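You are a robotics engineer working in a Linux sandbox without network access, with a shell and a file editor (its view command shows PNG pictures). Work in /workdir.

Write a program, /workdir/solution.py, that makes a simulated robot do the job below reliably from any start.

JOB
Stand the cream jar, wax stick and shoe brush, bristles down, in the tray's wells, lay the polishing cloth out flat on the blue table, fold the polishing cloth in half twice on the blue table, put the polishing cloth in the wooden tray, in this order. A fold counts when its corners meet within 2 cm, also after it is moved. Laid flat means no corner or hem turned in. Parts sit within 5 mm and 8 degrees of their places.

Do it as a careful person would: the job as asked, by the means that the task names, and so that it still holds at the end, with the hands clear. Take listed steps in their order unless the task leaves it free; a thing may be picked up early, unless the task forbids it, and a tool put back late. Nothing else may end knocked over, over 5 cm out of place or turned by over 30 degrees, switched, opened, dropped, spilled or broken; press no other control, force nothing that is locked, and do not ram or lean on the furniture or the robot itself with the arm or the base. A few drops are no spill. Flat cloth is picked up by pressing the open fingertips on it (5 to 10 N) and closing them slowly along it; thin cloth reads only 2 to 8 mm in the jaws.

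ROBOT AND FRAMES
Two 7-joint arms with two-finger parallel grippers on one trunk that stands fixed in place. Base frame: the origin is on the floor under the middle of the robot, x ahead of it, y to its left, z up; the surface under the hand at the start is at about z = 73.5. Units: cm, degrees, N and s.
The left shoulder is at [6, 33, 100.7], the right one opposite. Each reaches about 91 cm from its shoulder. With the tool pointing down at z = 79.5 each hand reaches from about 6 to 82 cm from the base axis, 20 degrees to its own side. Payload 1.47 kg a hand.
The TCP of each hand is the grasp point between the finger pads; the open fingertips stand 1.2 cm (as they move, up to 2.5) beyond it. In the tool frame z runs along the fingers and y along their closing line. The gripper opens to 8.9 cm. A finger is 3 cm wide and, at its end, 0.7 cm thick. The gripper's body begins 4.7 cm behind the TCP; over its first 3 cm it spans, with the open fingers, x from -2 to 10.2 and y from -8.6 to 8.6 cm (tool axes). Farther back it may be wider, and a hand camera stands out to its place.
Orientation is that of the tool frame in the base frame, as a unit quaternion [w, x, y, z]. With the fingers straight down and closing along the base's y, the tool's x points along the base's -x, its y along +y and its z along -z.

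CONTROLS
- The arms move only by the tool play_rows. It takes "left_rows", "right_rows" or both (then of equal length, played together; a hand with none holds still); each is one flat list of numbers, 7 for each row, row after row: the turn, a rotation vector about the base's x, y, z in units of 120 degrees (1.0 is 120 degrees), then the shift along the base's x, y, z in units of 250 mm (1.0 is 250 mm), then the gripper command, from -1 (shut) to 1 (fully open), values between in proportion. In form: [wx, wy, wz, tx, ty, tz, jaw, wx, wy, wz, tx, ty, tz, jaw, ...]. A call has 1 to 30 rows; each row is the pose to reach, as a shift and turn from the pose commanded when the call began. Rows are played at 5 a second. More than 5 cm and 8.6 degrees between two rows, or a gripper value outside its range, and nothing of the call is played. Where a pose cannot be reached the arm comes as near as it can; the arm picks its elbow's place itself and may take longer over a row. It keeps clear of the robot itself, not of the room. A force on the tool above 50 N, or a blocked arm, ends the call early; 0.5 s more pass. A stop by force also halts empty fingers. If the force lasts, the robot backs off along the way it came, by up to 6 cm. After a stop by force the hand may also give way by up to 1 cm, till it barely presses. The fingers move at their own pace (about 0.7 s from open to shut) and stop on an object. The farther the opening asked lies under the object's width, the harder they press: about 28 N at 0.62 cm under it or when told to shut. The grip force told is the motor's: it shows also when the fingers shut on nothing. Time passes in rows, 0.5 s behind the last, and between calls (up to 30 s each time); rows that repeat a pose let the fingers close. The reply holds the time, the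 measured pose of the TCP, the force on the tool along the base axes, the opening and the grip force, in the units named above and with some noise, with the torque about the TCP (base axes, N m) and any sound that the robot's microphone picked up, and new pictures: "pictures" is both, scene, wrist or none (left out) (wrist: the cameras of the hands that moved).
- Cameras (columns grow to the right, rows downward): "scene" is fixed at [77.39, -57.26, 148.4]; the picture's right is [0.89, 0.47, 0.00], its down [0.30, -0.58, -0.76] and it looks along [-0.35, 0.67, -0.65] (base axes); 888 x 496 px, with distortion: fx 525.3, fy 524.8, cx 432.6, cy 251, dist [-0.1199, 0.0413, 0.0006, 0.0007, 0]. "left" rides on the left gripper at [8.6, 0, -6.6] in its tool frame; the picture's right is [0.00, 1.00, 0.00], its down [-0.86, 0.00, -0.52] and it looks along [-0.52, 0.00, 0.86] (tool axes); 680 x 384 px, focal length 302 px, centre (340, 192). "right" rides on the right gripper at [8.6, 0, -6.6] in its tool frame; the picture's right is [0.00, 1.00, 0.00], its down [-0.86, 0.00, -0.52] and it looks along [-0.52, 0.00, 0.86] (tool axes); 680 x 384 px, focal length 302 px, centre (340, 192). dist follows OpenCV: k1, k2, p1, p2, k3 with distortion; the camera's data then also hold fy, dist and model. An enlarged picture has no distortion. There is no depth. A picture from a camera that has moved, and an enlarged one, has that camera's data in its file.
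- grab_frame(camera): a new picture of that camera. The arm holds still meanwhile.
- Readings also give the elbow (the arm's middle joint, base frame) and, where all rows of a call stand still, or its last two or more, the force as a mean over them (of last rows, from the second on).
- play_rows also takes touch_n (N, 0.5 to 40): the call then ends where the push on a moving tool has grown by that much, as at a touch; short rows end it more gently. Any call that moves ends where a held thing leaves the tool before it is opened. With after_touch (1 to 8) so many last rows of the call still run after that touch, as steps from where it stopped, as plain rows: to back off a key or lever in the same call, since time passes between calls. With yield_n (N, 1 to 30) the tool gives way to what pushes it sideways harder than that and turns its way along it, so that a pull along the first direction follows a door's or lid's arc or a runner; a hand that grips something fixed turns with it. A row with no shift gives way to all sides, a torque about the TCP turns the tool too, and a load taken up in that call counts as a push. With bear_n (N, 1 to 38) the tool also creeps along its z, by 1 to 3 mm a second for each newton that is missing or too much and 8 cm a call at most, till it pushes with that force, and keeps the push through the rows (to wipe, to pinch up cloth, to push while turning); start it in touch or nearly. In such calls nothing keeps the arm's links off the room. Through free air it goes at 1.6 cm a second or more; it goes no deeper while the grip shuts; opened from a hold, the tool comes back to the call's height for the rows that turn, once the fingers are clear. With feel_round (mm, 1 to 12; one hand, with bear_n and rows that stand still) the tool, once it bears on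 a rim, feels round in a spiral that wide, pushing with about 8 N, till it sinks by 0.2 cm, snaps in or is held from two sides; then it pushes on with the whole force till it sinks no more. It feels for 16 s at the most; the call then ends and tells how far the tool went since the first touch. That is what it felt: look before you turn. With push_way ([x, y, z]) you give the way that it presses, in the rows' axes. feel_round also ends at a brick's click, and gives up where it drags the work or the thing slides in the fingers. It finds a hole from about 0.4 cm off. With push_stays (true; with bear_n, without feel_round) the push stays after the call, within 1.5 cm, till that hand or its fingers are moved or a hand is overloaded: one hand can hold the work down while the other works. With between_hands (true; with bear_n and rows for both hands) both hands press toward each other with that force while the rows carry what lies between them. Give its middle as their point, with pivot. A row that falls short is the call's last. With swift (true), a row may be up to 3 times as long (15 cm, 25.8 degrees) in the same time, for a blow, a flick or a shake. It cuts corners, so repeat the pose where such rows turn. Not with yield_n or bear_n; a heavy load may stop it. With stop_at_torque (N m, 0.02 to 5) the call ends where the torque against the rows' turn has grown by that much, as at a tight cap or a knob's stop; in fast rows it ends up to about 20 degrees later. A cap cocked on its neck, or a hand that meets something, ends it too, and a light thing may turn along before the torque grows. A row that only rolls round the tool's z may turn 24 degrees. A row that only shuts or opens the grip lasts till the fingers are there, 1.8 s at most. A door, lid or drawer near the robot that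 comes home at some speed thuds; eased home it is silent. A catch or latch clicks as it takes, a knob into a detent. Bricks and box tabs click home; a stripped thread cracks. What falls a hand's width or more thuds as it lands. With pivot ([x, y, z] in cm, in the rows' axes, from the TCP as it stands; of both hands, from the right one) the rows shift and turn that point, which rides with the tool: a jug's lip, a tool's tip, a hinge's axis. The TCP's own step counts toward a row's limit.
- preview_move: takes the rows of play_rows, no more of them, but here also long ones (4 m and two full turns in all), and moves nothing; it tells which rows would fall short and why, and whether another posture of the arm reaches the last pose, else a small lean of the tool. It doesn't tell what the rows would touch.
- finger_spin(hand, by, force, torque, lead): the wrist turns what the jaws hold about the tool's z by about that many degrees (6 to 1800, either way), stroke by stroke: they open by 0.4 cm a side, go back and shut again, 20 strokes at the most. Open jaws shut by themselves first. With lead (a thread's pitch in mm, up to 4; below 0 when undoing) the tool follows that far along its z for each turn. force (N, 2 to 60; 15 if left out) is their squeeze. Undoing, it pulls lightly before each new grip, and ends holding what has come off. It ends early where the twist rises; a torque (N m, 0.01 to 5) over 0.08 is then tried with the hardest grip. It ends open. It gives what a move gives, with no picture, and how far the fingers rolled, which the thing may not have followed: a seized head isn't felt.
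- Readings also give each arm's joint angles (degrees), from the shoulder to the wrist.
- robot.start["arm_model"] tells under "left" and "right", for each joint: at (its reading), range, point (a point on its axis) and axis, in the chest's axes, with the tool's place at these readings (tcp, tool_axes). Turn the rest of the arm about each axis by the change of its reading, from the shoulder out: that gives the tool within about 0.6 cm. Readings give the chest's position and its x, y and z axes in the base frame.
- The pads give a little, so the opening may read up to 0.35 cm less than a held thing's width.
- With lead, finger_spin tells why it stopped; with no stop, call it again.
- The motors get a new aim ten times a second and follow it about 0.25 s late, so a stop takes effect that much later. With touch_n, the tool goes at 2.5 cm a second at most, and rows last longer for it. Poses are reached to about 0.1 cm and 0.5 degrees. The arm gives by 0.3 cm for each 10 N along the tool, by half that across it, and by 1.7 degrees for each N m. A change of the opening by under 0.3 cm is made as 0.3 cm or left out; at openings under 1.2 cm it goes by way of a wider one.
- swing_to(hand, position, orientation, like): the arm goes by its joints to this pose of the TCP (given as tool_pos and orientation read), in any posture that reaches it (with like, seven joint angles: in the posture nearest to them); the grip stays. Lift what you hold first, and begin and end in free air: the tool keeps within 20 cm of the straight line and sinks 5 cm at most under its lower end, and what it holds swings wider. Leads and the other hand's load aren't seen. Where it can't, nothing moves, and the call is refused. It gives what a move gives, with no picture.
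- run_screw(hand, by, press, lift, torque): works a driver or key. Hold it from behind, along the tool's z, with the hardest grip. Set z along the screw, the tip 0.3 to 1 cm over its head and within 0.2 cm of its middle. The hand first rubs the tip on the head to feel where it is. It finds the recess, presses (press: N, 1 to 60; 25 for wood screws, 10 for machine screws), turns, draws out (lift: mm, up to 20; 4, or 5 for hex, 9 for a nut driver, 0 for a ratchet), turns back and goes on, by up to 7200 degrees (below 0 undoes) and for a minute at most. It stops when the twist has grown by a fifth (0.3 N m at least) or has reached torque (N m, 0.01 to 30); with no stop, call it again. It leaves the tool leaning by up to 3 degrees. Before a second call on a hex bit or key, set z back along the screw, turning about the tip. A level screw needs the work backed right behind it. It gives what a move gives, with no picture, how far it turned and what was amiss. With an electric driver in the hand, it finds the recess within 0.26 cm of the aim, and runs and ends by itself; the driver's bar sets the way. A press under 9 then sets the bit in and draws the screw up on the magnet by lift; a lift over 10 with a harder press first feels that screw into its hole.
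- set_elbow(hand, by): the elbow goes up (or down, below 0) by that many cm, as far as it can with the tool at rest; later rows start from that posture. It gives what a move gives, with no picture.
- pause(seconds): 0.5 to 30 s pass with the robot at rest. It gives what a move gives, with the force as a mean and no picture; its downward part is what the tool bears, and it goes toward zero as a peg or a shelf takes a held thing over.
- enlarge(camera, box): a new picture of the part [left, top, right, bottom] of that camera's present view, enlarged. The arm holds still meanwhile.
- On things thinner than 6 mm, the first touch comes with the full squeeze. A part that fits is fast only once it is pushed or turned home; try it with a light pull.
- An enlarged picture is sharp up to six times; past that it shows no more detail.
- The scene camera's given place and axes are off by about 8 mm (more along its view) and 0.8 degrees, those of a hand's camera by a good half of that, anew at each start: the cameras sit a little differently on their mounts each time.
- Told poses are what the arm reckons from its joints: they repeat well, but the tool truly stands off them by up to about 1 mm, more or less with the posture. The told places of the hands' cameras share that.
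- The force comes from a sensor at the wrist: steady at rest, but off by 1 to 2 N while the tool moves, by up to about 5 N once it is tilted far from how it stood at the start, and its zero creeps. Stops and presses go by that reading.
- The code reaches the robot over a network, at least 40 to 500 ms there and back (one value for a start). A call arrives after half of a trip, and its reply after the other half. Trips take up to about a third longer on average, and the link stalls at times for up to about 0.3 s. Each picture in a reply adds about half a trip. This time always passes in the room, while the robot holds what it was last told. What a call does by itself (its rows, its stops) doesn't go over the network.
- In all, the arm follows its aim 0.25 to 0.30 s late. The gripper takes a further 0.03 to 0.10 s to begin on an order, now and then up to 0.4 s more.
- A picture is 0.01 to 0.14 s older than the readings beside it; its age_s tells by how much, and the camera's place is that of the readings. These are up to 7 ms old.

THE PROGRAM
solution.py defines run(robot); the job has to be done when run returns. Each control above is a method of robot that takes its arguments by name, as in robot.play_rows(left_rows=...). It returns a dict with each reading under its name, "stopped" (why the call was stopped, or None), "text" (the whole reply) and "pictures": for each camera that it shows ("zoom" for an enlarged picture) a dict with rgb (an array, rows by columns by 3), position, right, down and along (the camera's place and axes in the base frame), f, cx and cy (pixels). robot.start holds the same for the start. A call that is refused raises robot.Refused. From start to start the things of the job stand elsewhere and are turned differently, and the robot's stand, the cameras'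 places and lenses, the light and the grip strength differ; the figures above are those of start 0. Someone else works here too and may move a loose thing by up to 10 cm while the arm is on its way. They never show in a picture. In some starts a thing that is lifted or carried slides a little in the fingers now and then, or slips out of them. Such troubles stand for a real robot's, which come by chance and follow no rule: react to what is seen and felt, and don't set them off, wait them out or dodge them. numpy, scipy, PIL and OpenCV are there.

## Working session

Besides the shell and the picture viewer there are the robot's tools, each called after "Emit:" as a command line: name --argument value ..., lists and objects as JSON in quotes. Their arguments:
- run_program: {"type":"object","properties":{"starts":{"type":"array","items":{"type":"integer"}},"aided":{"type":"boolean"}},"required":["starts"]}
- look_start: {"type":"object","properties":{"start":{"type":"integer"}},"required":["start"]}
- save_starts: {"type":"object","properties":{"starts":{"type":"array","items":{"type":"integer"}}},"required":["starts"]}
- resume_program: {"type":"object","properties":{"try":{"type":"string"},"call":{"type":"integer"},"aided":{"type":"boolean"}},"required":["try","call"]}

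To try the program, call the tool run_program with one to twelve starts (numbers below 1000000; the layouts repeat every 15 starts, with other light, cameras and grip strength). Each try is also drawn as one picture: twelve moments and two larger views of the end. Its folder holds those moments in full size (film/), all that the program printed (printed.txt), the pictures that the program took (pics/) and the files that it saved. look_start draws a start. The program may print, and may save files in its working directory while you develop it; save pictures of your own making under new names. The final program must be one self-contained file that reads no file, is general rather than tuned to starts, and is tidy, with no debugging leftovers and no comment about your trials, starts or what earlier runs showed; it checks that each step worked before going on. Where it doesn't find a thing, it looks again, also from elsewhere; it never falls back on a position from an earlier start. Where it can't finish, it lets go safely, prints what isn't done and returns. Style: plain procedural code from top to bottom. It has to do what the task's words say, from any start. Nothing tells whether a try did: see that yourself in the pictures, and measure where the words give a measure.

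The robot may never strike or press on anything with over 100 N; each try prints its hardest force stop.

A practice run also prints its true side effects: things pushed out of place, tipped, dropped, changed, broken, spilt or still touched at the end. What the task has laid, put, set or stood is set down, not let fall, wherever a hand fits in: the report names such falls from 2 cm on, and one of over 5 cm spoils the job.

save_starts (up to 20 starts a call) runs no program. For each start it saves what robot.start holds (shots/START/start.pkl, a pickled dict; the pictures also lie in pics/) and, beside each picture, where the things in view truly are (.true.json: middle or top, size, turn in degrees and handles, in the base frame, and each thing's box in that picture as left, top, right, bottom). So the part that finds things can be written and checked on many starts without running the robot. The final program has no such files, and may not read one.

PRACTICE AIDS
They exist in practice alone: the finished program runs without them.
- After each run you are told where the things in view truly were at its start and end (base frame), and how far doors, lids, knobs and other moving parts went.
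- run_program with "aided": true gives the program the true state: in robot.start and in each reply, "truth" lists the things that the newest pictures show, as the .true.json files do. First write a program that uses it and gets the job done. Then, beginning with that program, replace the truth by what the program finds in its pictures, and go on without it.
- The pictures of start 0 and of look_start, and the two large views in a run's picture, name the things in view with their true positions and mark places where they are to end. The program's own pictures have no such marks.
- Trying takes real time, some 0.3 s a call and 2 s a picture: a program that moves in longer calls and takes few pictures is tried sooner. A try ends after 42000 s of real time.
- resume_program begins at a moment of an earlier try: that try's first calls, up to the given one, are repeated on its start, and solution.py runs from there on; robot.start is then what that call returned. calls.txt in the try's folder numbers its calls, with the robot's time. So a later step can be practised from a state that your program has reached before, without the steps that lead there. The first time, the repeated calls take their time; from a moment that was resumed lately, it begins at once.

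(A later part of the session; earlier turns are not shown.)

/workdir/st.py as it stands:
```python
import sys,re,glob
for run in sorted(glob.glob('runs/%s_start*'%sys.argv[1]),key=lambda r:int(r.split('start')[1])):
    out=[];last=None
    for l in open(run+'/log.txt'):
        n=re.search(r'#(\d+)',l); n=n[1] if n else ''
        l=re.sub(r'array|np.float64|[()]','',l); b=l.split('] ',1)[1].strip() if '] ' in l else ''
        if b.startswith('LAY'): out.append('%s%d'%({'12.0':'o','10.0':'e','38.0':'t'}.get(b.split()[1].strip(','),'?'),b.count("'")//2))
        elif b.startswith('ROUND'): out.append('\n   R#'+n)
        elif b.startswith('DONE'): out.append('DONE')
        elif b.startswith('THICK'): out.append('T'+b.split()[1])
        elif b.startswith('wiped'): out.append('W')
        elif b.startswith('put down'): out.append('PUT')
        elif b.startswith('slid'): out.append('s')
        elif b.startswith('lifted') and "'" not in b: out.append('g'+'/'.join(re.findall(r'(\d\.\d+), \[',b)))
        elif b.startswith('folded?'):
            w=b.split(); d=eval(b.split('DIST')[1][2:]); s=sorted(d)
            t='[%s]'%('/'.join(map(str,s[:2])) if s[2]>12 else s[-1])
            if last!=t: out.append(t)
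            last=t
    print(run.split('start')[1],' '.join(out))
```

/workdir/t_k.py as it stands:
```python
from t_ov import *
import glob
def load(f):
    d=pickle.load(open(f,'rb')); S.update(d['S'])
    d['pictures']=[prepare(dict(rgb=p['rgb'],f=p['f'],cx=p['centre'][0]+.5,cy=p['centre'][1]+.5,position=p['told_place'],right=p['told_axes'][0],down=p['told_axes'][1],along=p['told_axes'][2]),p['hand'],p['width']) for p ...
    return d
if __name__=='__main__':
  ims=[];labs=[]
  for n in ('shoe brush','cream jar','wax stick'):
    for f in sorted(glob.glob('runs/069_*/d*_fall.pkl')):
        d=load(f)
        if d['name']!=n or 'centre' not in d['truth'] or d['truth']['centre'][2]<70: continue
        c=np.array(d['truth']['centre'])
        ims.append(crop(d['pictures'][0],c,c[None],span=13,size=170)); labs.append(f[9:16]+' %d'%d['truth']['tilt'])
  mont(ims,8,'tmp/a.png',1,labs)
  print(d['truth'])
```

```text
truly, at the end (base frame, cm): shoe brush middle [61.8, 24.6, 75.8], turned 90.0 degrees; cream jar middle [61.9, 17.0, 76.1], turned -26.0 degrees; wax stick middle [61.8, 12.1, 77.0], turned -135.0 degrees; polishing cloth middle [49.0, 20.2, 74.6], its own corners [[41.9, 27.4, 74.3], [42.3, 27.5, 74.7], [42.1, 27.5, 74.5], [42.0, 25.9, 74.5]], 26% lying open; blue table top [59.0, 0.5, 73.5], turned 0.0 degrees; wooden tray top [48.5, 20.0, 74.1], turned -90.0 degrees; small punch middle [35.4, 40.0, 76.5], turned -90.0 degrees; small punch middle [39.8, 40.0, 76.5], turned -90.0 degrees; medium punch middle [37.6, 44.0, 76.5], turned -90.0 degrees; medium punch middle [33.2, 44.0, 76.5], turned -90.0 degrees; small punch middle [44.2, 40.0, 76.5], turned -90.0 degrees; large punch middle [42.0, 44.0, 76.5], turned -90.0 degrees; medium punch middle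 [46.4, 44.0, 76.5], turned -90.0 degrees; medium punch middle [48.6, 40.0, 76.5], turned -90.0 degrees; punch rack middle [42.0, 42.0, 74.6], turned -90.0 degrees; small punch middle [50.8, 44.0, 76.5], turned -90.0 degrees
truly, parts that move: ninth strap end turns from 0 (shut) to 125 (open) degrees: 125 at the start, 125 to 125 on the way, 125 at the end; first strap end turns from 0 (shut) to 125 (open) degrees: 125 at the start, 125 to 125 on the way, 125 at the end; second strap end turns from 0 (shut) to 125 (open) degrees: 125 at the start, 125 to 125 on the way, 125 at the end; eighth strap end turns from 0 (shut) to 125 (open) degrees: 125 at the start, 125 to 125 on the way, 125 at the end; third strap end turns from 0 (shut) to 125 (open) degrees: 125 at the start, 125 to 125 on the way, 125 at the end; fourth strap end turns from 0 (shut) to 125 (open) degrees: 125 at the start, 125 to 125 on the way, 125 at the end; fifth strap end turns from 0 (shut) to 125 (open) degrees: 125 at the start, 125 to 125 on the way, 125 at the end; seventh strap end turns from 0 (shut) to 125 (open) degrees: 125 at the start, 125 to 125 on the way, 125 at the end
t 608.8

start 67: the program ran to its end; ended at 651 s after 310 calls; force stops 0; side effects: none; picture: runs/086_start67/film.png
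truly, at the start (base frame, cm): shoe brush middle [73.6, 15.7, 75.2], turned 111.0 degrees; cream jar middle [70.8, 6.2, 75.5], turned 71.0 degrees; wax stick middle [68.9, 25.0, 76.4], turned 7.0 degrees; polishing cloth middle [68.4, -8.8, 75.2], its own corners [[69.4, 3.1, 74.0], [70.0, -6.5, 73.6], [77.3, -18.2, 74.8], [60.7, -5.8, 73.6]], 27% lying open; blue table top [59.0, 0.5, 73.5], turned 0.0 degrees; wooden tray top [48.5, 20.0, 74.1], turned -90.0 degrees; top plate middle [37.2, 59.5, 75.8], turned -90.0 degrees; guide plate middle [29.0, 59.5, 75.3], turned -90.0 degrees; medium punch middle [33.2, 44.0, 76.5], turned -90.0 degrees; die base middle [46.5, 59.5, 78.6], turned -90.0 degrees; medium punch middle [37.6, 44.0, 76.5], turned -90.0 degrees; large punch middle [42.0, 44.0, 76.5], turned -90.0 degrees; small punch middle [35.4, 40.0, 76.5], turned -90.0 degrees; medium punch middle [46.4, 44.0, 76.5], turned -90.0 degrees; small punch middle [39.8, 40.0, 76.5], turned -90.0 degrees; small punch middle [44.2, 40.0, 76.5], turned -90.0 degrees
truly, at the end (base frame, cm): shoe brush middle [61.8, 24.7, 75.8], turned 90.0 degrees; cream jar middle [61.8, 16.8, 76.1], turned -18.0 degrees; wax stick middle [61.7, 12.1, 77.0], turned -83.0 degrees; polishing cloth middle [49.0, 20.2, 74.5], its own corners [[42.3, 27.4, 74.8], [42.3, 27.4, 74.6], [42.1, 27.2, 74.4], [42.2, 27.3, 74.2]], 25% lying open; blue table top [59.0, 0.5, 73.5], turned 0.0 degrees; wooden tray top [48.5, 20.0, 74.1], turned -90.0 degrees; small punch middle [35.4, 40.0, 76.5], turned -90.0 degrees; small punch middle [39.8, 40.0, 76.5], turned -90.0 degrees; medium punch middle [37.6, 44.0, 76.5], turned -90.0 degrees; medium punch middle [33.2, 44.0, 76.5], turned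 -90.0 degrees; small punch middle [44.2, 40.0, 76.5], turned -90.0 degrees; large punch middle [42.0, 44.0, 76.5], turned -90.0 degrees; medium punch middle [46.4, 44.0, 76.5], turned -90.0 degrees; medium punch middle [48.6, 40.0, 76.5], turned -90.0 degrees; punch rack middle [42.0, 42.0, 74.6], turned -90.0 degrees; small punch middle [50.8, 44.0, 76.5], turned -90.0 degrees
truly, parts that move: ninth strap end turns from 0 (shut) to 125 (open) degrees: 125 at the start, 125 to 125 on the way, 125 at the end; first strap end turns from 0 (shut) to 125 (open) degrees: 125 at the start, 125 to 125 on the way, 125 at the end; second strap end turns from 0 (shut) to 125 (open) degrees: 125 at the start, 125 to 125 on the way, 125 at the end; eighth strap end turns from 0 (shut) to 125 (open) degrees: 125 at the start, 125 to 125 on the way, 125 at the end; third strap end turns from 0 (shut) to 125 (open) degrees: 125 at the start, 125 to 125 on the way, 125 at the end; fourth strap end turns from 0 (shut) to 125 (open) degrees: 125 at the start, 125 to 125 on the way, 125 at the end; fifth strap end turns from 0 (shut) to 125 (open) degrees: 125 at the start, 125 to 125 on the way, 125 at the end; seventh strap end turns from 0 (shut) to 125 (open) degrees: 125 at the start, 125 to 125 on the way, 125 at the end
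t 650.4

start 68: the program ran to its end; ended at 2139 s after 1141 calls; force stops 0; side effects: none; picture: runs/086_start68/film.png
truly, at the start (base frame, cm): shoe brush middle [74.1, 33.0, 75.2], turned 0.0 degrees; cream jar middle [76.7, 25.4, 75.5], turned 70.0 degrees; wax stick middle [67.9, -3.2, 76.4], turned -76.0 degrees; polishing cloth middle [75.5, -14.8, 75.8], its own corners [[79.1, -4.2, 73.8], [73.7, -15.1, 73.6], [82.7, -23.8, 74.2], [74.1, -9.1, 75.7]], 17% lying open; blue table top [59.0, 0.5, 73.5], turned 0.0 degrees; wooden tray top [48.5, 20.0, 74.1], turned -90.0 degrees; top plate middle [37.2, 59.5, 75.8], turned -90.0 degrees; guide plate middle [29.0, 59.5, 75.3], turned -90.0 degrees; medium punch middle [33.2, 44.0, 76.5], turned -90.0 degrees; medium punch middle [37.6, 44.0, 76.5], turned -90.0 degrees; die base middle [46.5, 59.5, 78.6], turned -90.0 degrees; large punch middle [42.0, 44.0, 76.5], turned -90.0 degrees; small punch middle [35.4, 40.0, 76.5], turned -90.0 degrees; medium punch middle [46.4, 44.0, 76.5], turned -90.0 degrees; small punch middle [39.8, 40.0, 76.5], turned -90.0 degrees; small punch middle [44.2, 40.0, 76.5], turned -90.0 degrees
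truly, at the end (base frame, cm): shoe brush middle [61.7, 24.7, 75.8], turned -90.0 degrees; cream jar middle [61.7, 16.9, 76.1], turned 54.0 degrees; wax stick middle [61.7, 12.2, 77.0], turned -166.0 degrees; polishing cloth middle [49.0, 20.4, 74.6], its own corners [[42.8, 27.5, 76.2], [42.6, 26.3, 74.2], [42.0, 27.0, 75.8], [42.6, 27.6, 76.1]], 26% lying open; blue table top [59.0, 0.5, 73.5], turned 0.0 degrees; wooden tray top [48.5, 20.0, 74.1], turned -90.0 degrees; small punch middle [35.4, 40.0, 76.5], turned -90.0 degrees; small punch middle [39.8, 40.0, 76.5], turned -90.0 degrees; medium punch middle [37.6, 44.0, 76.5], turned -90.0 degrees; medium punch middle [33.2, 44.0, 76.5], turned -90.0 degrees; small punch middle [44.2, 40.0, 76.5], turned -90.0 degrees; large punch middle [42.0, 44.0, 76.5], turned -90.0 degrees; medium punch middle [46.4, 44.0, 76.5], turned -90.0 degrees; medium punch middle [48.6, 40.0, 76.5], turned -90.0 degrees; small punch middle [50.8, 44.0, 76.5], turned -90.0 degrees; punch rack middle [42.0, 42.0, 74.6], turned -90.0 degrees
truly, parts that move: ninth strap end turns from 0 (shut) to 125 (open) degrees: 125 at the start, 125 to 125 on the way, 125 at the end; eighth strap end turns from 0 (shut) to 125 (open) degrees: 125 at the start, 125 to 125 on the way, 125 at the end; third strap end turns from 0 (shut) to 125 (open) degrees: 125 at the start, 125 to 125 on the way, 125 at the end; fourth strap end turns from 0 (shut) to 125 (open) degrees: 125 at the start, 125 to 125 on the way, 125 at the end; fifth strap end turns from 0 (shut) to 125 (open) degrees: 125 at the start, 125 to 125 on the way, 125 at the end; seventh strap end turns from 0 (shut) to 125 (open) degrees: 125 at the start, 125 to 125 on the way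, 125 at the end; sixth strap end turns from 0 (shut) to 125 (open) degrees: 125 at the start, 125 to 125 on the way, 125 at the end; first strap end turns from 0 (shut) to 125 (open) degrees: 125 at the start, 125 to 125 on the way, 125 at the end
t 2139.0

start 70: the program ran to its end; ended at 656 s after 348 calls; force stops 0; side effects: none; picture: runs/086_start70/film.png
truly, at the start (base frame, cm): shoe brush middle [73.2, 26.9, 75.2], turned -159.0 degrees; cream jar middle [64.9, 3.6, 75.5], turned -62.0 degrees; wax stick middle [73.0, 14.8, 76.4], turned 79.0 degrees; polishing cloth middle [80.4, -8.2, 75.6], its own corners [[78.8, 3.9, 73.6], [82.6, -6.0, 73.6], [86.8, -17.2, 67.9], [74.7, -6.6, 75.4]], 18% lying open; blue table top [59.0, 0.5, 73.5], turned 0.0 degrees; wooden tray top [48.5, 20.0, 74.1], turned -90.0 degrees; top plate middle [37.2, 59.5, 75.8], turned -90.0 degrees; guide plate middle [29.0, 59.5, 75.3], turned -90.0 degrees; rib rest middle [29.0, 59.5, 74.1], turned -90.0 degrees; medium punch middle [33.2, 44.0, 76.5], turned -90.0 degrees; medium punch middle [37.6, 44.0, 76.5], turned -90.0 degrees; die base middle [46.5, 59.5, 78.6], turned -90.0 degrees; ninth strap end middle [58.6, -38.8, 82.3], turned to 125.0 degrees (shut 0.0, open 125.0); large punch middle [42.0, 44.0, 76.5], turned -90.0 degrees; small punch middle [35.4, 40.0, 76.5], turned -90.0 degrees; medium punch middle [46.4, 44.0, 76.5], turned -90.0 degrees
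truly, at the end (base frame, cm): shoe brush middle [61.8, 24.6, 75.8], turned 90.0 degrees; cream jar middle [61.8, 16.9, 76.1], turned -151.0 degrees; wax stick middle [61.8, 12.1, 77.0], turned -11.0 degrees; polishing cloth middle [49.0, 20.3, 74.5], its own corners [[42.2, 27.4, 75.2], [42.2, 27.3, 74.2], [42.0, 27.4, 74.4], [42.2, 27.5, 75.0]], 25% lying open; blue table top [59.0, 0.5, 73.5], turned 0.0 degrees; wooden tray top [48.5, 20.0, 74.1], turned -90.0 degrees; small punch middle [35.4, 40.0, 76.5], turned -90.0 degrees; small punch middle [39.8, 40.0, 76.5], turned -90.0 degrees; medium punch middle [37.6, 44.0, 76.5], turned -90.0 degrees; medium punch middle [33.2, 44.0, 76.5], turned -90.0 degrees; small punch middle [44.2, 40.0, 76.5], turned -90.0 degrees; large punch middle [42.0, 44.0, 76.5], turned -90.0 degrees; medium punch middle [46.4, 44.0, 76.5], turned -90.0 degrees; medium punch middle [48.6, 40.0, 76.5], turned -90.0 degrees; punch rack middle [42.0, 42.0, 74.6], turned -90.0 degrees; small punch middle [50.8, 44.0, 76.5], turned -90.0 degrees
truly, parts that move: ninth strap end turns from 0 (shut) to 125 (open) degrees: 125 at the start, 125 to 125 on the way, 125 at the end; first strap end turns from 0 (shut) to 125 (open) degrees: 125 at the start, 125 to 125 on the way, 125 at the end; second strap end turns from 0 (shut) to 125 (open) degrees: 125 at the start, 125 to 125 on the way, 125 at the end; eighth strap end turns from 0 (shut) to 125 (open) degrees: 125 at the start, 125 to 125 on the way, 125 at the end; third strap end turns from 0 (shut) to 125 (open) degrees: 125 at the start, 125 to 125 on the way, 125 at the end; fourth strap end turns from 0 (shut) to 125 (open) degrees: 125 at the start, 125 to 125 on the way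, 125 at the end; fifth strap end turns from 0 (shut) to 125 (open) degrees: 125 at the start, 125 to 125 on the way, 125 at the end; seventh strap end turns from 0 (shut) to 125 (open) degrees: 125 at the start, 125 to 125 on the way, 125 at the end
t 655.6

start 71: the program ran to its end; ended at 990 s after 551 calls; force stops 0; side effects: none; picture: runs/086_start71/film.png
truly, at the start (base frame, cm): shoe brush middle [69.7, 4.5, 75.2], turned 22.0 degrees; cream jar middle [57.3, 3.3, 75.5], turned -127.0 degrees; wax stick middle [68.9, 26.7, 76.4], turned -94.0 degrees; polishing cloth middle [71.6, -14.1, 75.2], its own corners [[70.9, -4.1, 73.6], [72.5, -13.3, 73.6], [79.3, -21.3, 73.7], [63.4, -12.8, 73.9]], 20% lying open; blue table top [59.0, 0.5, 73.5], turned 0.0 degrees; wooden tray top [48.5, 20.0, 74.1], turned -90.0 degrees; top plate middle [37.2, 59.5, 75.8], turned -90.0 degrees; guide plate middle [29.0, 59.5, 75.3], turned -90.0 degrees; rib rest middle [29.0, 59.5, 74.1], turned -90.0 degrees; die base middle [46.5, 59.5, 78.6], turned -90.0 degrees; medium punch middle [33.2, 44.0, 76.5], turned -90.0 degrees; medium punch middle [37.6, 44.0, 76.5], turned -90.0 degrees; large punch middle [42.0, 44.0, 76.5], turned -90.0 degrees; small punch middle [35.4, 40.0, 76.5], turned -90.0 degrees; medium punch middle [46.4, 44.0, 76.5], turned -90.0 degrees; small punch middle [39.8, 40.0, 76.5], turned -90.0 degrees
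truly, at the end (base frame, cm): shoe brush middle [61.8, 24.9, 75.8], turned 89.0 degrees; cream jar middle [61.8, 16.9, 76.1], turned 143.0 degrees; wax stick middle [61.9, 12.3, 77.0], turned 168.0 degrees; polishing cloth middle [49.2, 20.4, 74.5], its own corners [[42.5, 27.5, 74.9], [42.3, 27.4, 74.7], [42.3, 27.4, 74.5], [42.3, 27.3, 74.2]], 26% lying open; blue table top [59.0, 0.5, 73.5], turned 0.0 degrees; wooden tray top [48.5, 20.0, 74.1], turned -90.0 degrees; small punch middle [35.4, 40.0, 76.5], turned -90.0 degrees; small punch middle [39.8, 40.0, 76.5], turned -90.0 degrees; medium punch middle [37.6, 44.0, 76.5], turned -90.0 degrees; medium punch middle [33.2, 44.0, 76.5], turned -90.0 degrees; small punch middle [44.2, 40.0, 76.5], turned -90.0 degrees; large punch middle [42.0, 44.0, 76.5], turned -90.0 degrees; medium punch middle [46.4, 44.0, 76.5], turned -90.0 degrees; medium punch middle [48.6, 40.0, 76.5], turned -90.0 degrees; small punch middle [50.8, 44.0, 76.5], turned -90.0 degrees; punch rack middle [42.0, 42.0, 74.6], turned -90.0 degrees
truly, parts that move: ninth strap end turns from 0 (shut) to 125 (open) degrees: 125 at the start, 125 to 125 on the way, 125 at the end; eighth strap end turns from 0 (shut) to 125 (open) degrees: 125 at the start, 125 to 125 on the way, 125 at the end; third strap end turns from 0 (shut) to 125 (open) degrees: 125 at the start, 125 to 125 on the way, 125 at the end; fourth strap end turns from 0 (shut) to 125 (open) degrees: 125 at the start, 125 to 125 on the way, 125 at the end; fifth strap end turns from 0 (shut) to 125 (open) degrees: 125 at the start, 125 to 125 on the way, 125 at the end; seventh strap end turns from 0 (shut) to 125 (open) degrees: 125 at the start, 125 to 125 on the way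, 125 at the end; sixth strap end turns from 0 (shut) to 125 (open) degrees: 125 at the start, 125 to 125 on the way, 125 at the end; first strap end turns from 0 (shut) to 125 (open) degrees: 125 at the start, 125 to 125 on the way, 125 at the end
t 989.8

start 72: the program ran to its end; ended at 3359 s after 1695 calls; force stops 0; side effects: none; picture: runs/086_start72/film.png
truly, at the start (base frame, cm): shoe brush middle [76.9, -9.8, 75.2], turned -32.0 degrees; cream jar middle [72.2, 18.8, 75.5], turned -43.0 degrees; wax stick middle [74.6, 28.5, 76.4], turned -138.0 degrees; polishing cloth middle [67.2, -11.2, 75.8], its own corners [[68.8, 0.6, 74.0], [66.4, -11.3, 73.6], [74.5, -16.0, 73.6], [65.5, -5.5, 77.9]], 18% lying open; blue table top [59.0, 0.5, 73.5], turned 0.0 degrees; wooden tray top [48.5, 20.0, 74.1], turned -90.0 degrees; wooden tray middle [52.0, 20.0, 74.8], turned -90.0 degrees; medium punch middle [48.6, 40.0, 76.5], turned -90.0 degrees; small punch middle [50.8, 44.0, 76.5], turned -90.0 degrees; small punch middle [39.8, 40.0, 76.5], turned -90.0 degrees; medium punch middle [46.4, 44.0, 76.5], turned -90.0 degrees; ninth strap end middle [58.6, -38.8, 82.3], turned to 125.0 degrees (shut 0.0, open 125.0); small punch middle [35.4, 40.0, 76.5], turned -90.0 degrees; punch rack middle [42.0, 42.0, 74.6], turned -90.0 degrees; first strap end middle [62.2, -38.3, 82.2], turned to 125.0 degrees (shut 0.0, open 125.0); medium punch middle [37.6, 44.0, 76.5], turned -90.0 degrees
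truly, at the end (base frame, cm): shoe brush middle [61.8, 24.7, 75.8], turned -90.0 degrees; cream jar middle [61.7, 16.8, 76.1], turned -134.0 degrees; wax stick middle [61.8, 12.1, 77.0], turned -138.0 degrees; polishing cloth middle [48.6, 19.5, 74.7], its own corners [[42.6, 27.5, 74.8], [42.2, 27.2, 74.2], [41.9, 27.0, 74.2], [42.0, 25.8, 74.2]], 26% lying open; blue table top [59.0, 0.5, 73.5], turned 0.0 degrees; wooden tray top [48.5, 20.0, 74.1], turned -90.0 degrees; small punch middle [35.4, 40.0, 76.5], turned -90.0 degrees; small punch middle [39.8, 40.0, 76.5], turned -90.0 degrees; medium punch middle [37.6, 44.0, 76.5], turned -90.0 degrees; medium punch middle [33.2, 44.0, 76.5], turned -90.0 degrees; small punch middle [44.2, 40.0, 76.5], turned -90.0 degrees; large punch middle [42.0, 44.0, 76.5], turned -90.0 degrees; medium punch middle [46.4, 44.0, 76.5], turned -90.0 degrees; medium punch middle [48.6, 40.0, 76.5], turned -90.0 degrees; small punch middle [50.8, 44.0, 76.5], turned -90.0 degrees; punch rack middle [42.0, 42.0, 74.6], turned -90.0 degrees
truly, parts that move: ninth strap end turns from 0 (shut) to 125 (open) degrees: 125 at the start, 125 to 125 on the way, 125 at the end; first strap end turns from 0 (shut) to 125 (open) degrees: 125 at the start, 125 to 125 on the way, 125 at the end; eighth strap end turns from 0 (shut) to 125 (open) degrees: 125 at the start, 125 to 125 on the way, 125 at the end; seventh strap end turns from 0 (shut) to 125 (open) degrees: 125 at the start, 125 to 125 on the way, 125 at the end; sixth strap end turns from 0 (shut) to 125 (open) degrees: 125 at the start, 125 to 125 on the way, 125 at the end; second strap end turns from 0 (shut) to 125 (open) degrees: 125 at the start, 125 to 125 on the way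, 125 at the end; third strap end turns from 0 (shut) to 125 (open) degrees: 125 at the start, 125 to 125 on the way, 125 at the end; fourth strap end turns from 0 (shut) to 125 (open) degrees: 125 at the start, 125 to 125 on the way, 125 at the end
t 3358.8

start 73: the program ran to its end; ended at 974 s after 491 calls; force stops 0; side effects: none; picture: runs/086_start73/film.png
truly, at the start (base frame, cm): shoe brush middle [72.0, 30.5, 75.2], turned 135.0 degrees; cream jar middle [77.2, 21.7, 75.5], turned 130.0 degrees; wax stick middle [68.0, 3.1, 76.4], turned -13.0 degrees; polishing cloth middle [71.0, -16.1, 75.5], its own corners [[68.2, -5.7, 73.6], [71.0, -16.7, 73.6], [81.0, -24.3, 75.4], [65.9, -11.2, 76.1]], 19% lying open; blue table top [59.0, 0.5, 73.5], turned 0.0 degrees; wooden tray top [48.5, 20.0, 74.1], turned -90.0 degrees; top plate middle [37.2, 59.5, 75.8], turned -90.0 degrees; guide plate middle [29.0, 59.5, 75.3], turned -90.0 degrees; rib rest middle [29.0, 59.5, 74.1], turned -90.0 degrees; medium punch middle [33.2, 44.0, 76.5], turned -90.0 degrees; die base middle [46.5, 59.5, 78.6], turned -90.0 degrees; medium punch middle [37.6, 44.0, 76.5], turned -90.0 degrees; ninth strap end middle [58.6, -38.8, 82.3], turned to 125.0 degrees (shut 0.0, open 125.0); large punch middle [42.0, 44.0, 76.5], turned -90.0 degrees; small punch middle [35.4, 40.0, 76.5], turned -90.0 degrees; first strap end middle [62.2, -38.3, 82.2], turned to 125.0 degrees (shut 0.0, open 125.0)
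truly, at the end (base frame, cm): shoe brush middle [61.8, 24.9, 75.8], turned 89.0 degrees; cream jar middle [61.8, 16.9, 76.1], turned 115.0 degrees; wax stick middle [61.8, 12.1, 77.0], turned -105.0 degrees; polishing cloth middle [49.0, 20.1, 74.5], its own corners [[42.2, 27.2, 75.0], [41.9, 26.8, 74.2], [41.5, 26.7, 74.4], [42.0, 27.5, 74.6]], 27% lying open; blue table top [59.0, 0.5, 73.5], turned 0.0 degrees; wooden tray top [48.5, 20.0, 74.1], turned -90.0 degrees; small punch middle [35.4, 40.0, 76.5], turned -90.0 degrees; small punch middle [39.8, 40.0, 76.5], turned -90.0 degrees; medium punch middle [37.6, 44.0, 76.5], turned -90.0 degrees; medium punch middle [33.2, 44.0, 76.5], turned -90.0 degrees; small punch middle [44.2, 40.0, 76.5], turned -90.0 degrees; large punch middle [42.0, 44.0, 76.5], turned -90.0 degrees; medium punch middle [46.4, 44.0, 76.5], turned -90.0 degrees; medium punch middle [48.6, 40.0, 76.5], turned -90.0 degrees; small punch middle [50.8, 44.0, 76.5], turned -90.0 degrees; punch rack middle [42.0, 42.0, 74.6], turned -90.0 degrees
truly, parts that move: ninth strap end turns from 0 (shut) to 125 (open) degrees: 125 at the start, 125 to 125 on the way, 125 at the end; first strap end turns from 0 (shut) to 125 (open) degrees: 125 at the start, 125 to 125 on the way, 125 at the end; second strap end turns from 0 (shut) to 125 (open) degrees: 125 at the start, 125 to 125 on the way, 125 at the end; eighth strap end turns from 0 (shut) to 125 (open) degrees: 125 at the start, 125 to 125 on the way, 125 at the end; third strap end turns from 0 (shut) to 125 (open) degrees: 125 at the start, 125 to 125 on the way, 125 at the end; fourth strap end turns from 0 (shut) to 125 (open) degrees: 125 at the start, 125 to 125 on the way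, 125 at the end; fifth strap end turns from 0 (shut) to 125 (open) degrees: 125 at the start, 125 to 125 on the way, 125 at the end; seventh strap end turns from 0 (shut) to 125 (open) degrees: 125 at the start, 125 to 125 on the way, 125 at the end
t 974.0

start 74: the program ran to its end; ended at 669 s after 360 calls; force stops 0; side effects: none; picture: runs/086_start74/film.png
truly, at the start (base frame, cm): shoe brush middle [73.4, 25.8, 75.2], turned -177.0 degrees; cream jar middle [74.3, 32.4, 75.5], turned 174.0 degrees; wax stick middle [66.2, -4.9, 76.4], turned 50.0 degrees; polishing cloth middle [75.0, 0.0, 75.8], its own corners [[72.2, 10.0, 73.6], [72.5, -1.1, 73.6], [84.3, -7.2, 75.3], [70.6, 2.5, 73.7]], 17% lying open; blue table top [59.0, 5.5, 73.5], turned 0.0 degrees; wooden tray top [48.5, 25.0, 74.1], turned -90.0 degrees; small punch middle [39.8, 45.0, 76.5], turned -90.0 degrees; small punch middle [35.4, 45.0, 76.5], turned -90.0 degrees; small punch middle [44.2, 45.0, 76.5], turned -90.0 degrees; medium punch middle [48.6, 45.0, 76.5], turned -90.0 degrees; wooden tray middle [52.0, 25.0, 74.8], turned -90.0 degrees; medium punch middle [37.6, 49.0, 76.5], turned -90.0 degrees; medium punch middle [33.2, 49.0, 76.5], turned -90.0 degrees; large punch middle [42.0, 49.0, 76.5], turned -90.0 degrees; medium punch middle [46.4, 49.0, 76.5], turned -90.0 degrees; ninth strap end middle [58.6, -33.8, 82.3], turned to 125.0 degrees (shut 0.0, open 125.0)
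truly, at the end (base frame, cm): shoe brush middle [61.8, 29.9, 75.8], turned -90.0 degrees; cream jar middle [61.7, 21.8, 76.1], turned 174.0 degrees; wax stick middle [61.7, 17.1, 77.0], turned -40.0 degrees; polishing cloth middle [48.8, 25.4, 74.6], its own corners [[41.7, 32.2, 74.2], [42.7, 32.6, 75.3], [41.1, 32.4, 74.8], [41.8, 32.3, 74.6]], 27% lying open; blue table top [59.0, 5.5, 73.5], turned 0.0 degrees; wooden tray top [48.5, 25.0, 74.1], turned -90.0 degrees; small punch middle [35.4, 45.0, 76.5], turned -90.0 degrees; small punch middle [39.8, 45.0, 76.5], turned -90.0 degrees; medium punch middle [37.6, 49.0, 76.5], turned -90.0 degrees; small punch middle [44.2, 45.0, 76.5], turned -90.0 degrees; medium punch middle [33.2, 49.0, 76.5], turned -90.0 degrees; large punch middle [42.0, 49.0, 76.5], turned -90.0 degrees; medium punch middle [46.4, 49.0, 76.5], turned -90.0 degrees; medium punch middle [48.6, 45.0, 76.5], turned -90.0 degrees; punch rack middle [42.0, 47.0, 74.6], turned -90.0 degrees; small punch middle [50.8, 49.0, 76.5], turned -90.0 degrees
truly, parts that move: ninth strap end turns from 0 (shut) to 125 (open) degrees: 125 at the start, 125 to 125 on the way, 125 at the end; eighth strap end turns from 0 (shut) to 125 (open) degrees: 125 at the start, 125 to 125 on the way, 125 at the end; seventh strap end turns from 0 (shut) to 125 (open) degrees: 125 at the start, 125 to 125 on the way, 125 at the end; first strap end turns from 0 (shut) to 125 (open) degrees: 125 at the start, 125 to 125 on the way, 125 at the end; second strap end turns from 0 (shut) to 125 (open) degrees: 125 at the start, 125 to 125 on the way, 125 at the end; third strap end turns from 0 (shut) to 125 (open) degrees: 125 at the start, 125 to 125 on the way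, 125 at the end; fourth strap end turns from 0 (shut) to 125 (open) degrees: 125 at the start, 125 to 125 on the way, 125 at the end; fifth strap end turns from 0 (shut) to 125 (open) degrees: 125 at the start, 125 to 125 on the way, 125 at the end
t 669.3

start 81: the program ran to its end; ended at 806 s after 365 calls; force stops 0; side effects: none; picture: runs/086_start81/film.png
truly, at the start (base frame, cm): shoe brush middle [70.6, 18.2, 75.2], turned 96.0 degrees; cream jar middle [77.8, 26.6, 75.5], turned 10.0 degrees; wax stick middle [66.6, -8.1, 76.5], turned -152.0 degrees; polishing cloth middle [70.0, -10.6, 75.5], its own corners [[71.4, 2.1, 73.6], [71.2, -10.1, 73.6], [77.7, -22.3, 73.6], [61.8, -7.9, 73.6]], 32% lying open; blue table top [59.0, 0.5, 73.5], turned 0.0 degrees; wooden tray top [48.5, 20.0, 74.1], turned -90.0 degrees; top plate middle [37.2, 59.5, 75.8], turned -90.0 degrees; guide plate middle [29.0, 59.5, 75.3], turned -90.0 degrees; rib rest middle [29.0, 59.5, 74.1], turned -90.0 degrees; die base middle [46.5, 59.5, 78.6], turned -90.0 degrees; medium punch middle [33.2, 44.0, 76.5], turned -90.0 degrees; medium punch middle [37.6, 44.0, 76.5], turned -90.0 degrees; large punch middle [42.0, 44.0, 76.5], turned -90.0 degrees; small punch middle [35.4, 40.0, 76.5], turned -90.0 degrees; ninth strap end middle [58.6, -38.8, 82.3], turned to 125.0 degrees (shut 0.0, open 125.0); medium punch middle [46.4, 44.0, 76.5], turned -90.0 degrees
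truly, at the end (base frame, cm): shoe brush middle [61.8, 24.6, 75.8], turned 90.0 degrees; cream jar middle [61.8, 16.9, 76.1], turned -19.0 degrees; wax stick middle [61.7, 12.2, 77.0], turned 148.0 degrees; polishing cloth middle [48.9, 20.1, 74.5], its own corners [[42.2, 27.2, 74.8], [42.1, 27.5, 74.6], [41.9, 27.2, 74.4], [42.1, 27.2, 74.2]], 25% lying open; blue table top [59.0, 0.5, 73.5], turned 0.0 degrees; wooden tray top [48.5, 20.0, 74.1], turned -90.0 degrees; small punch middle [35.4, 40.0, 76.5], turned -90.0 degrees; small punch middle [39.8, 40.0, 76.5], turned -90.0 degrees; medium punch middle [37.6, 44.0, 76.5], turned -90.0 degrees; medium punch middle [33.2, 44.0, 76.5], turned -90.0 degrees; small punch middle [44.2, 40.0, 76.5], turned -90.0 degrees; large punch middle [42.0, 44.0, 76.5], turned -90.0 degrees; medium punch middle [46.4, 44.0, 76.5], turned -90.0 degrees; medium punch middle [48.6, 40.0, 76.5], turned -90.0 degrees; punch rack middle [42.0, 42.0, 74.6], turned -90.0 degrees; small punch middle [50.8, 44.0, 76.5], turned -90.0 degrees
truly, parts that move: ninth strap end turns from 0 (shut) to 125 (open) degrees: 125 at the start, 125 to 125 on the way, 125 at the end; eighth strap end turns from 0 (shut) to 125 (open) degrees: 125 at the start, 125 to 125 on the way, 125 at the end; fifth strap end turns from 0 (shut) to 125 (open) degrees: 125 at the start, 125 to 125 on the way, 125 at the end; seventh strap end turns from 0 (shut) to 125 (open) degrees: 125 at the start, 125 to 125 on the way, 125 at the end; sixth strap end turns from 0 (shut) to 125 (open) degrees: 125 at the start, 125 to 125 on the way, 125 at the end; first strap end turns from 0 (shut) to 125 (open) degrees: 125 at the start, 125 to 125 on the way,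 125 at the end; second strap end turns from 0 (shut) to 125 (open) degrees: 125 at the start, 125 to 125 on the way, 125 at the end; third strap end turns from 0 (shut) to 125 (open) degrees: 125 at the start, 125 to 125 on the way, 125 at the end
t 805.7
```

```bash
cd /workdir; cp -r src old/src086; python3 st.py 086; grep -h "neat?" runs/086_start{68,72,71,73,65,74}/log.txt | sed 's/np.float64//g' | cut -c1-90; tail -qn1 runs/086_*/log.txt | cut -c1-100
```

```text
60 
   R#76 o1 e2 e2 e2 t2 [0.7/0.8] s [0.8/0.8] g0.26/0.33 [0.9] s [1.0] g0.43/0.43 [0.9] DONE
61 
   R#123 e2 o1 e2 e2 e2 t2 e2 [0.3/0.3] s g0.23/0.27 [1.0] s [0.9] s g0.39/0.39 DONE
63 
   R#86 e2 e2 t2 [0.2/0.7] s s [0.2/0.6] g0.32/0.28 [0.8] s [0.9] s g0.48/0.4 DONE
65 
   R#128 e2 t2 [0.2/2.3] s g0.3/0.27 [1.7] s [1.8] s [1.7] g0.42/0.42 [1.6] DONE
67 
   R#75 e2 e2 t2 e2 [0.6/0.6] s g0.28/0.24 [0.5] s [0.7] s [0.6] g0.44/0.4 DONE
68 
   R#90 o1 o1 e2 o1 e2 t2 W e2 [0.9/2.4] s [1.0/2.3] s [1.0/2.4] g0.29/0.29 [3.0] 
   R#301 o1 e2 t2 W e2 e2 t2 e2 t2 W e2 e2 t2 W t2 [0.7/2.1] s [0.6/2.1] g0.29/0.24 [2.2] 
   R#622 o1 e2 e2 t2 W t2 e2 t2 W e2 t2 e2 e2 t2 e2 [0.2/0.4] s [0.1/0.5] g0.29/0.32 [1.2] s [1.8] s [1.6] g0.45/0.45 [2.3] DONE
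70 
   R#75 o1 e2 e2 t2 e2 t2 [0.2/0.4] s [0.3/0.7] g0.24/0.29 [0.6] s [0.7] s g0.4/0.4 [1.0] DONE
71 
   R#85 e2 e2 e2 e2 t2 e2 [0.5/0.6] s [0.5/1.0] s [0.4/0.9] g0.27/0.24 [1.6] 
   R#267 o1 e2 e2 e2 t2 [0.8/1.4] s g0.27/0.27 [0.7] s [1.1] s g0.41/0.43 [0.8] DONE
72 
   R#76 o1 e2 t2 [0.5/1.0] s [0.5/0.9] g0.33/0.23 [1.3] 
   R#185 o1 t2 e2 e2 t2 e2 [0.4/0.5] s [0.4/0.6] g0.33/0.29 [1.3] 
   R#350 o1 t2 e2 t2 t2 e2 e2 W e2 e2 e2 t2 e2 t2 W t2 e2 t2 e2 t2 e2 e2 W t2 e2 t2 t2 e2 e2 t2 e2 e2 e2 t2 e2 t2 e2 t2 W e2 e2 e2 t2 e2 e2 t2 e2 e2 t2 e2 e2 e2 t2 e2 e2 t2 [1.1/1.6] s [1.0/1.4] g0.23/0.23 [1.8] s [2.4] s [2.3] g0.4/0.23 [1.6] s [1.8] g0.4/0.36 [1.9] DONE
73 
   R#105 e2 e2 e2 o1 e2 e2 e2 t2 W e2 e2 t2 [0.8/1.1] s [0.6/1.1] g0.24/0.32 [1.0] s [1.4] s [1.1] g0.45/0.38 [1.0] DONE
74 
   R#76 e2 e2 e1 e2 t2 e2 [0.5/0.8] s g0.23/0.31 [1.6] s [1.8] g0.39/0.39 [1.7] DONE
81 
   R#108 e2 e2 t2 W e2 [0.4/0.6] s [0.3/0.4] g0.23/0.23 [0.6] s s [0.5] g0.39/0.39 [0.6] DONE
[657/1932 #299] neat? 1.6 [(0.16500000000000004), (0.5925000000000001)]
[1340/3958 #620] neat? 1.7 [(0.9400000000000002), (0.9950000000000002)]
[2027/6253 #939] neat? 1.8 [(0.0), (0.0)]
[2134/6551 #993] neat? 2.1 [(0.0), (0.0)]
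[410/1086 #183] neat? 1.6 [(0.6875000000000001), (0.6825000000000001)]
[768/2396 #348] neat? 1.7 [(0.08750000000000002), (0.08000000000000002)]
[3171/10111 #1431] neat? 1.8 [(0.0), (0.0)]
[3353/10555 #1515] neat? 2.1 [(0.0), (0.0)]
[556/1757 #265] neat? 1.6 [(1.1075000000000002), (0.9000000000000001)]
[869/2866 #412] neat? 1.7 [(0.0), (0.0)]
[984/3202 #466] neat? 2.0 [(0.0), (0.0)]
[848/2785 #375] neat? 1.6 [(0.0), (0.0)]
[967/3081 #429] neat? 1.9 [(0.0), (0.0)]
[480/989 #219] neat? 1.6 [(0.0), (0.0)]
[602/1364 #273] neat? 1.9 [(0.0), (0.0)]
[577/1980 #265] neat? 1.6 [(0.0), (0.16250000000000003)]
[664/2257 #306] neat? 1.9 [(0.0), (0.0)]
[590/1931 #263] DONE ('DIST', [0.9, 0.2, 0.6, 0.2, 0.8, 0.7])
[866/2436 #372] DONE ('DIST', [0.9, 0.2, 0.4, 0.4, 0.7, 0.6])
[674/1845 #265] DONE ('DIST', [0.3, 0.5, 0.2, 0.9, 0.8, 0.7])
[602/1368 #274] DONE ('DIST', [0.6, 0.3, 1.6, 1.5, 0.3, 1.6])
[640/1918 #259] DONE ('DIST', [0.2, 0.3, 0.2, 0.6, 0.5, 0.4])
[2134/6553 #994] DONE ('DIST', [2.3, 1.8, 0.9, 0.2, 1.0, 2.3])
[649/2046 #293] DONE ('DIST', [1.0, 0.3, 0.6, 0.2, 0.8, 0.8])
[984/3204 #467] DONE ('DIST', [0.3, 0.2, 0.3, 0.8, 0.5, 0.5])
[3353/10557 #1516] DONE ('DIST', [0.8, 0.4, 1.2, 1.9, 1.0, 1.4])
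[967/3083 #430] DONE ('DIST', [0.9, 0.5, 1.0, 0.5, 1.0, 0.8])
[664/2259 #307] DONE ('DIST', [1.5, 1.7, 0.7, 0.4, 0.9, 1.2])
[796/2127 #311] DONE ('DIST', [0.4, 0.4, 0.3, 0.6, 0.5, 0.5])
```

```bash
cd /workdir && python3 v12.py 4 380 0 086_start72:see:178:183 086_start72:see:343:348 086_start71:see:260:265 086_start68:see:294:299 086_start68:see:615:620 086_start68:see:934:939 086_start68:see:988:993 086_start72:see:1510:1515
```

```text
(no output)
```

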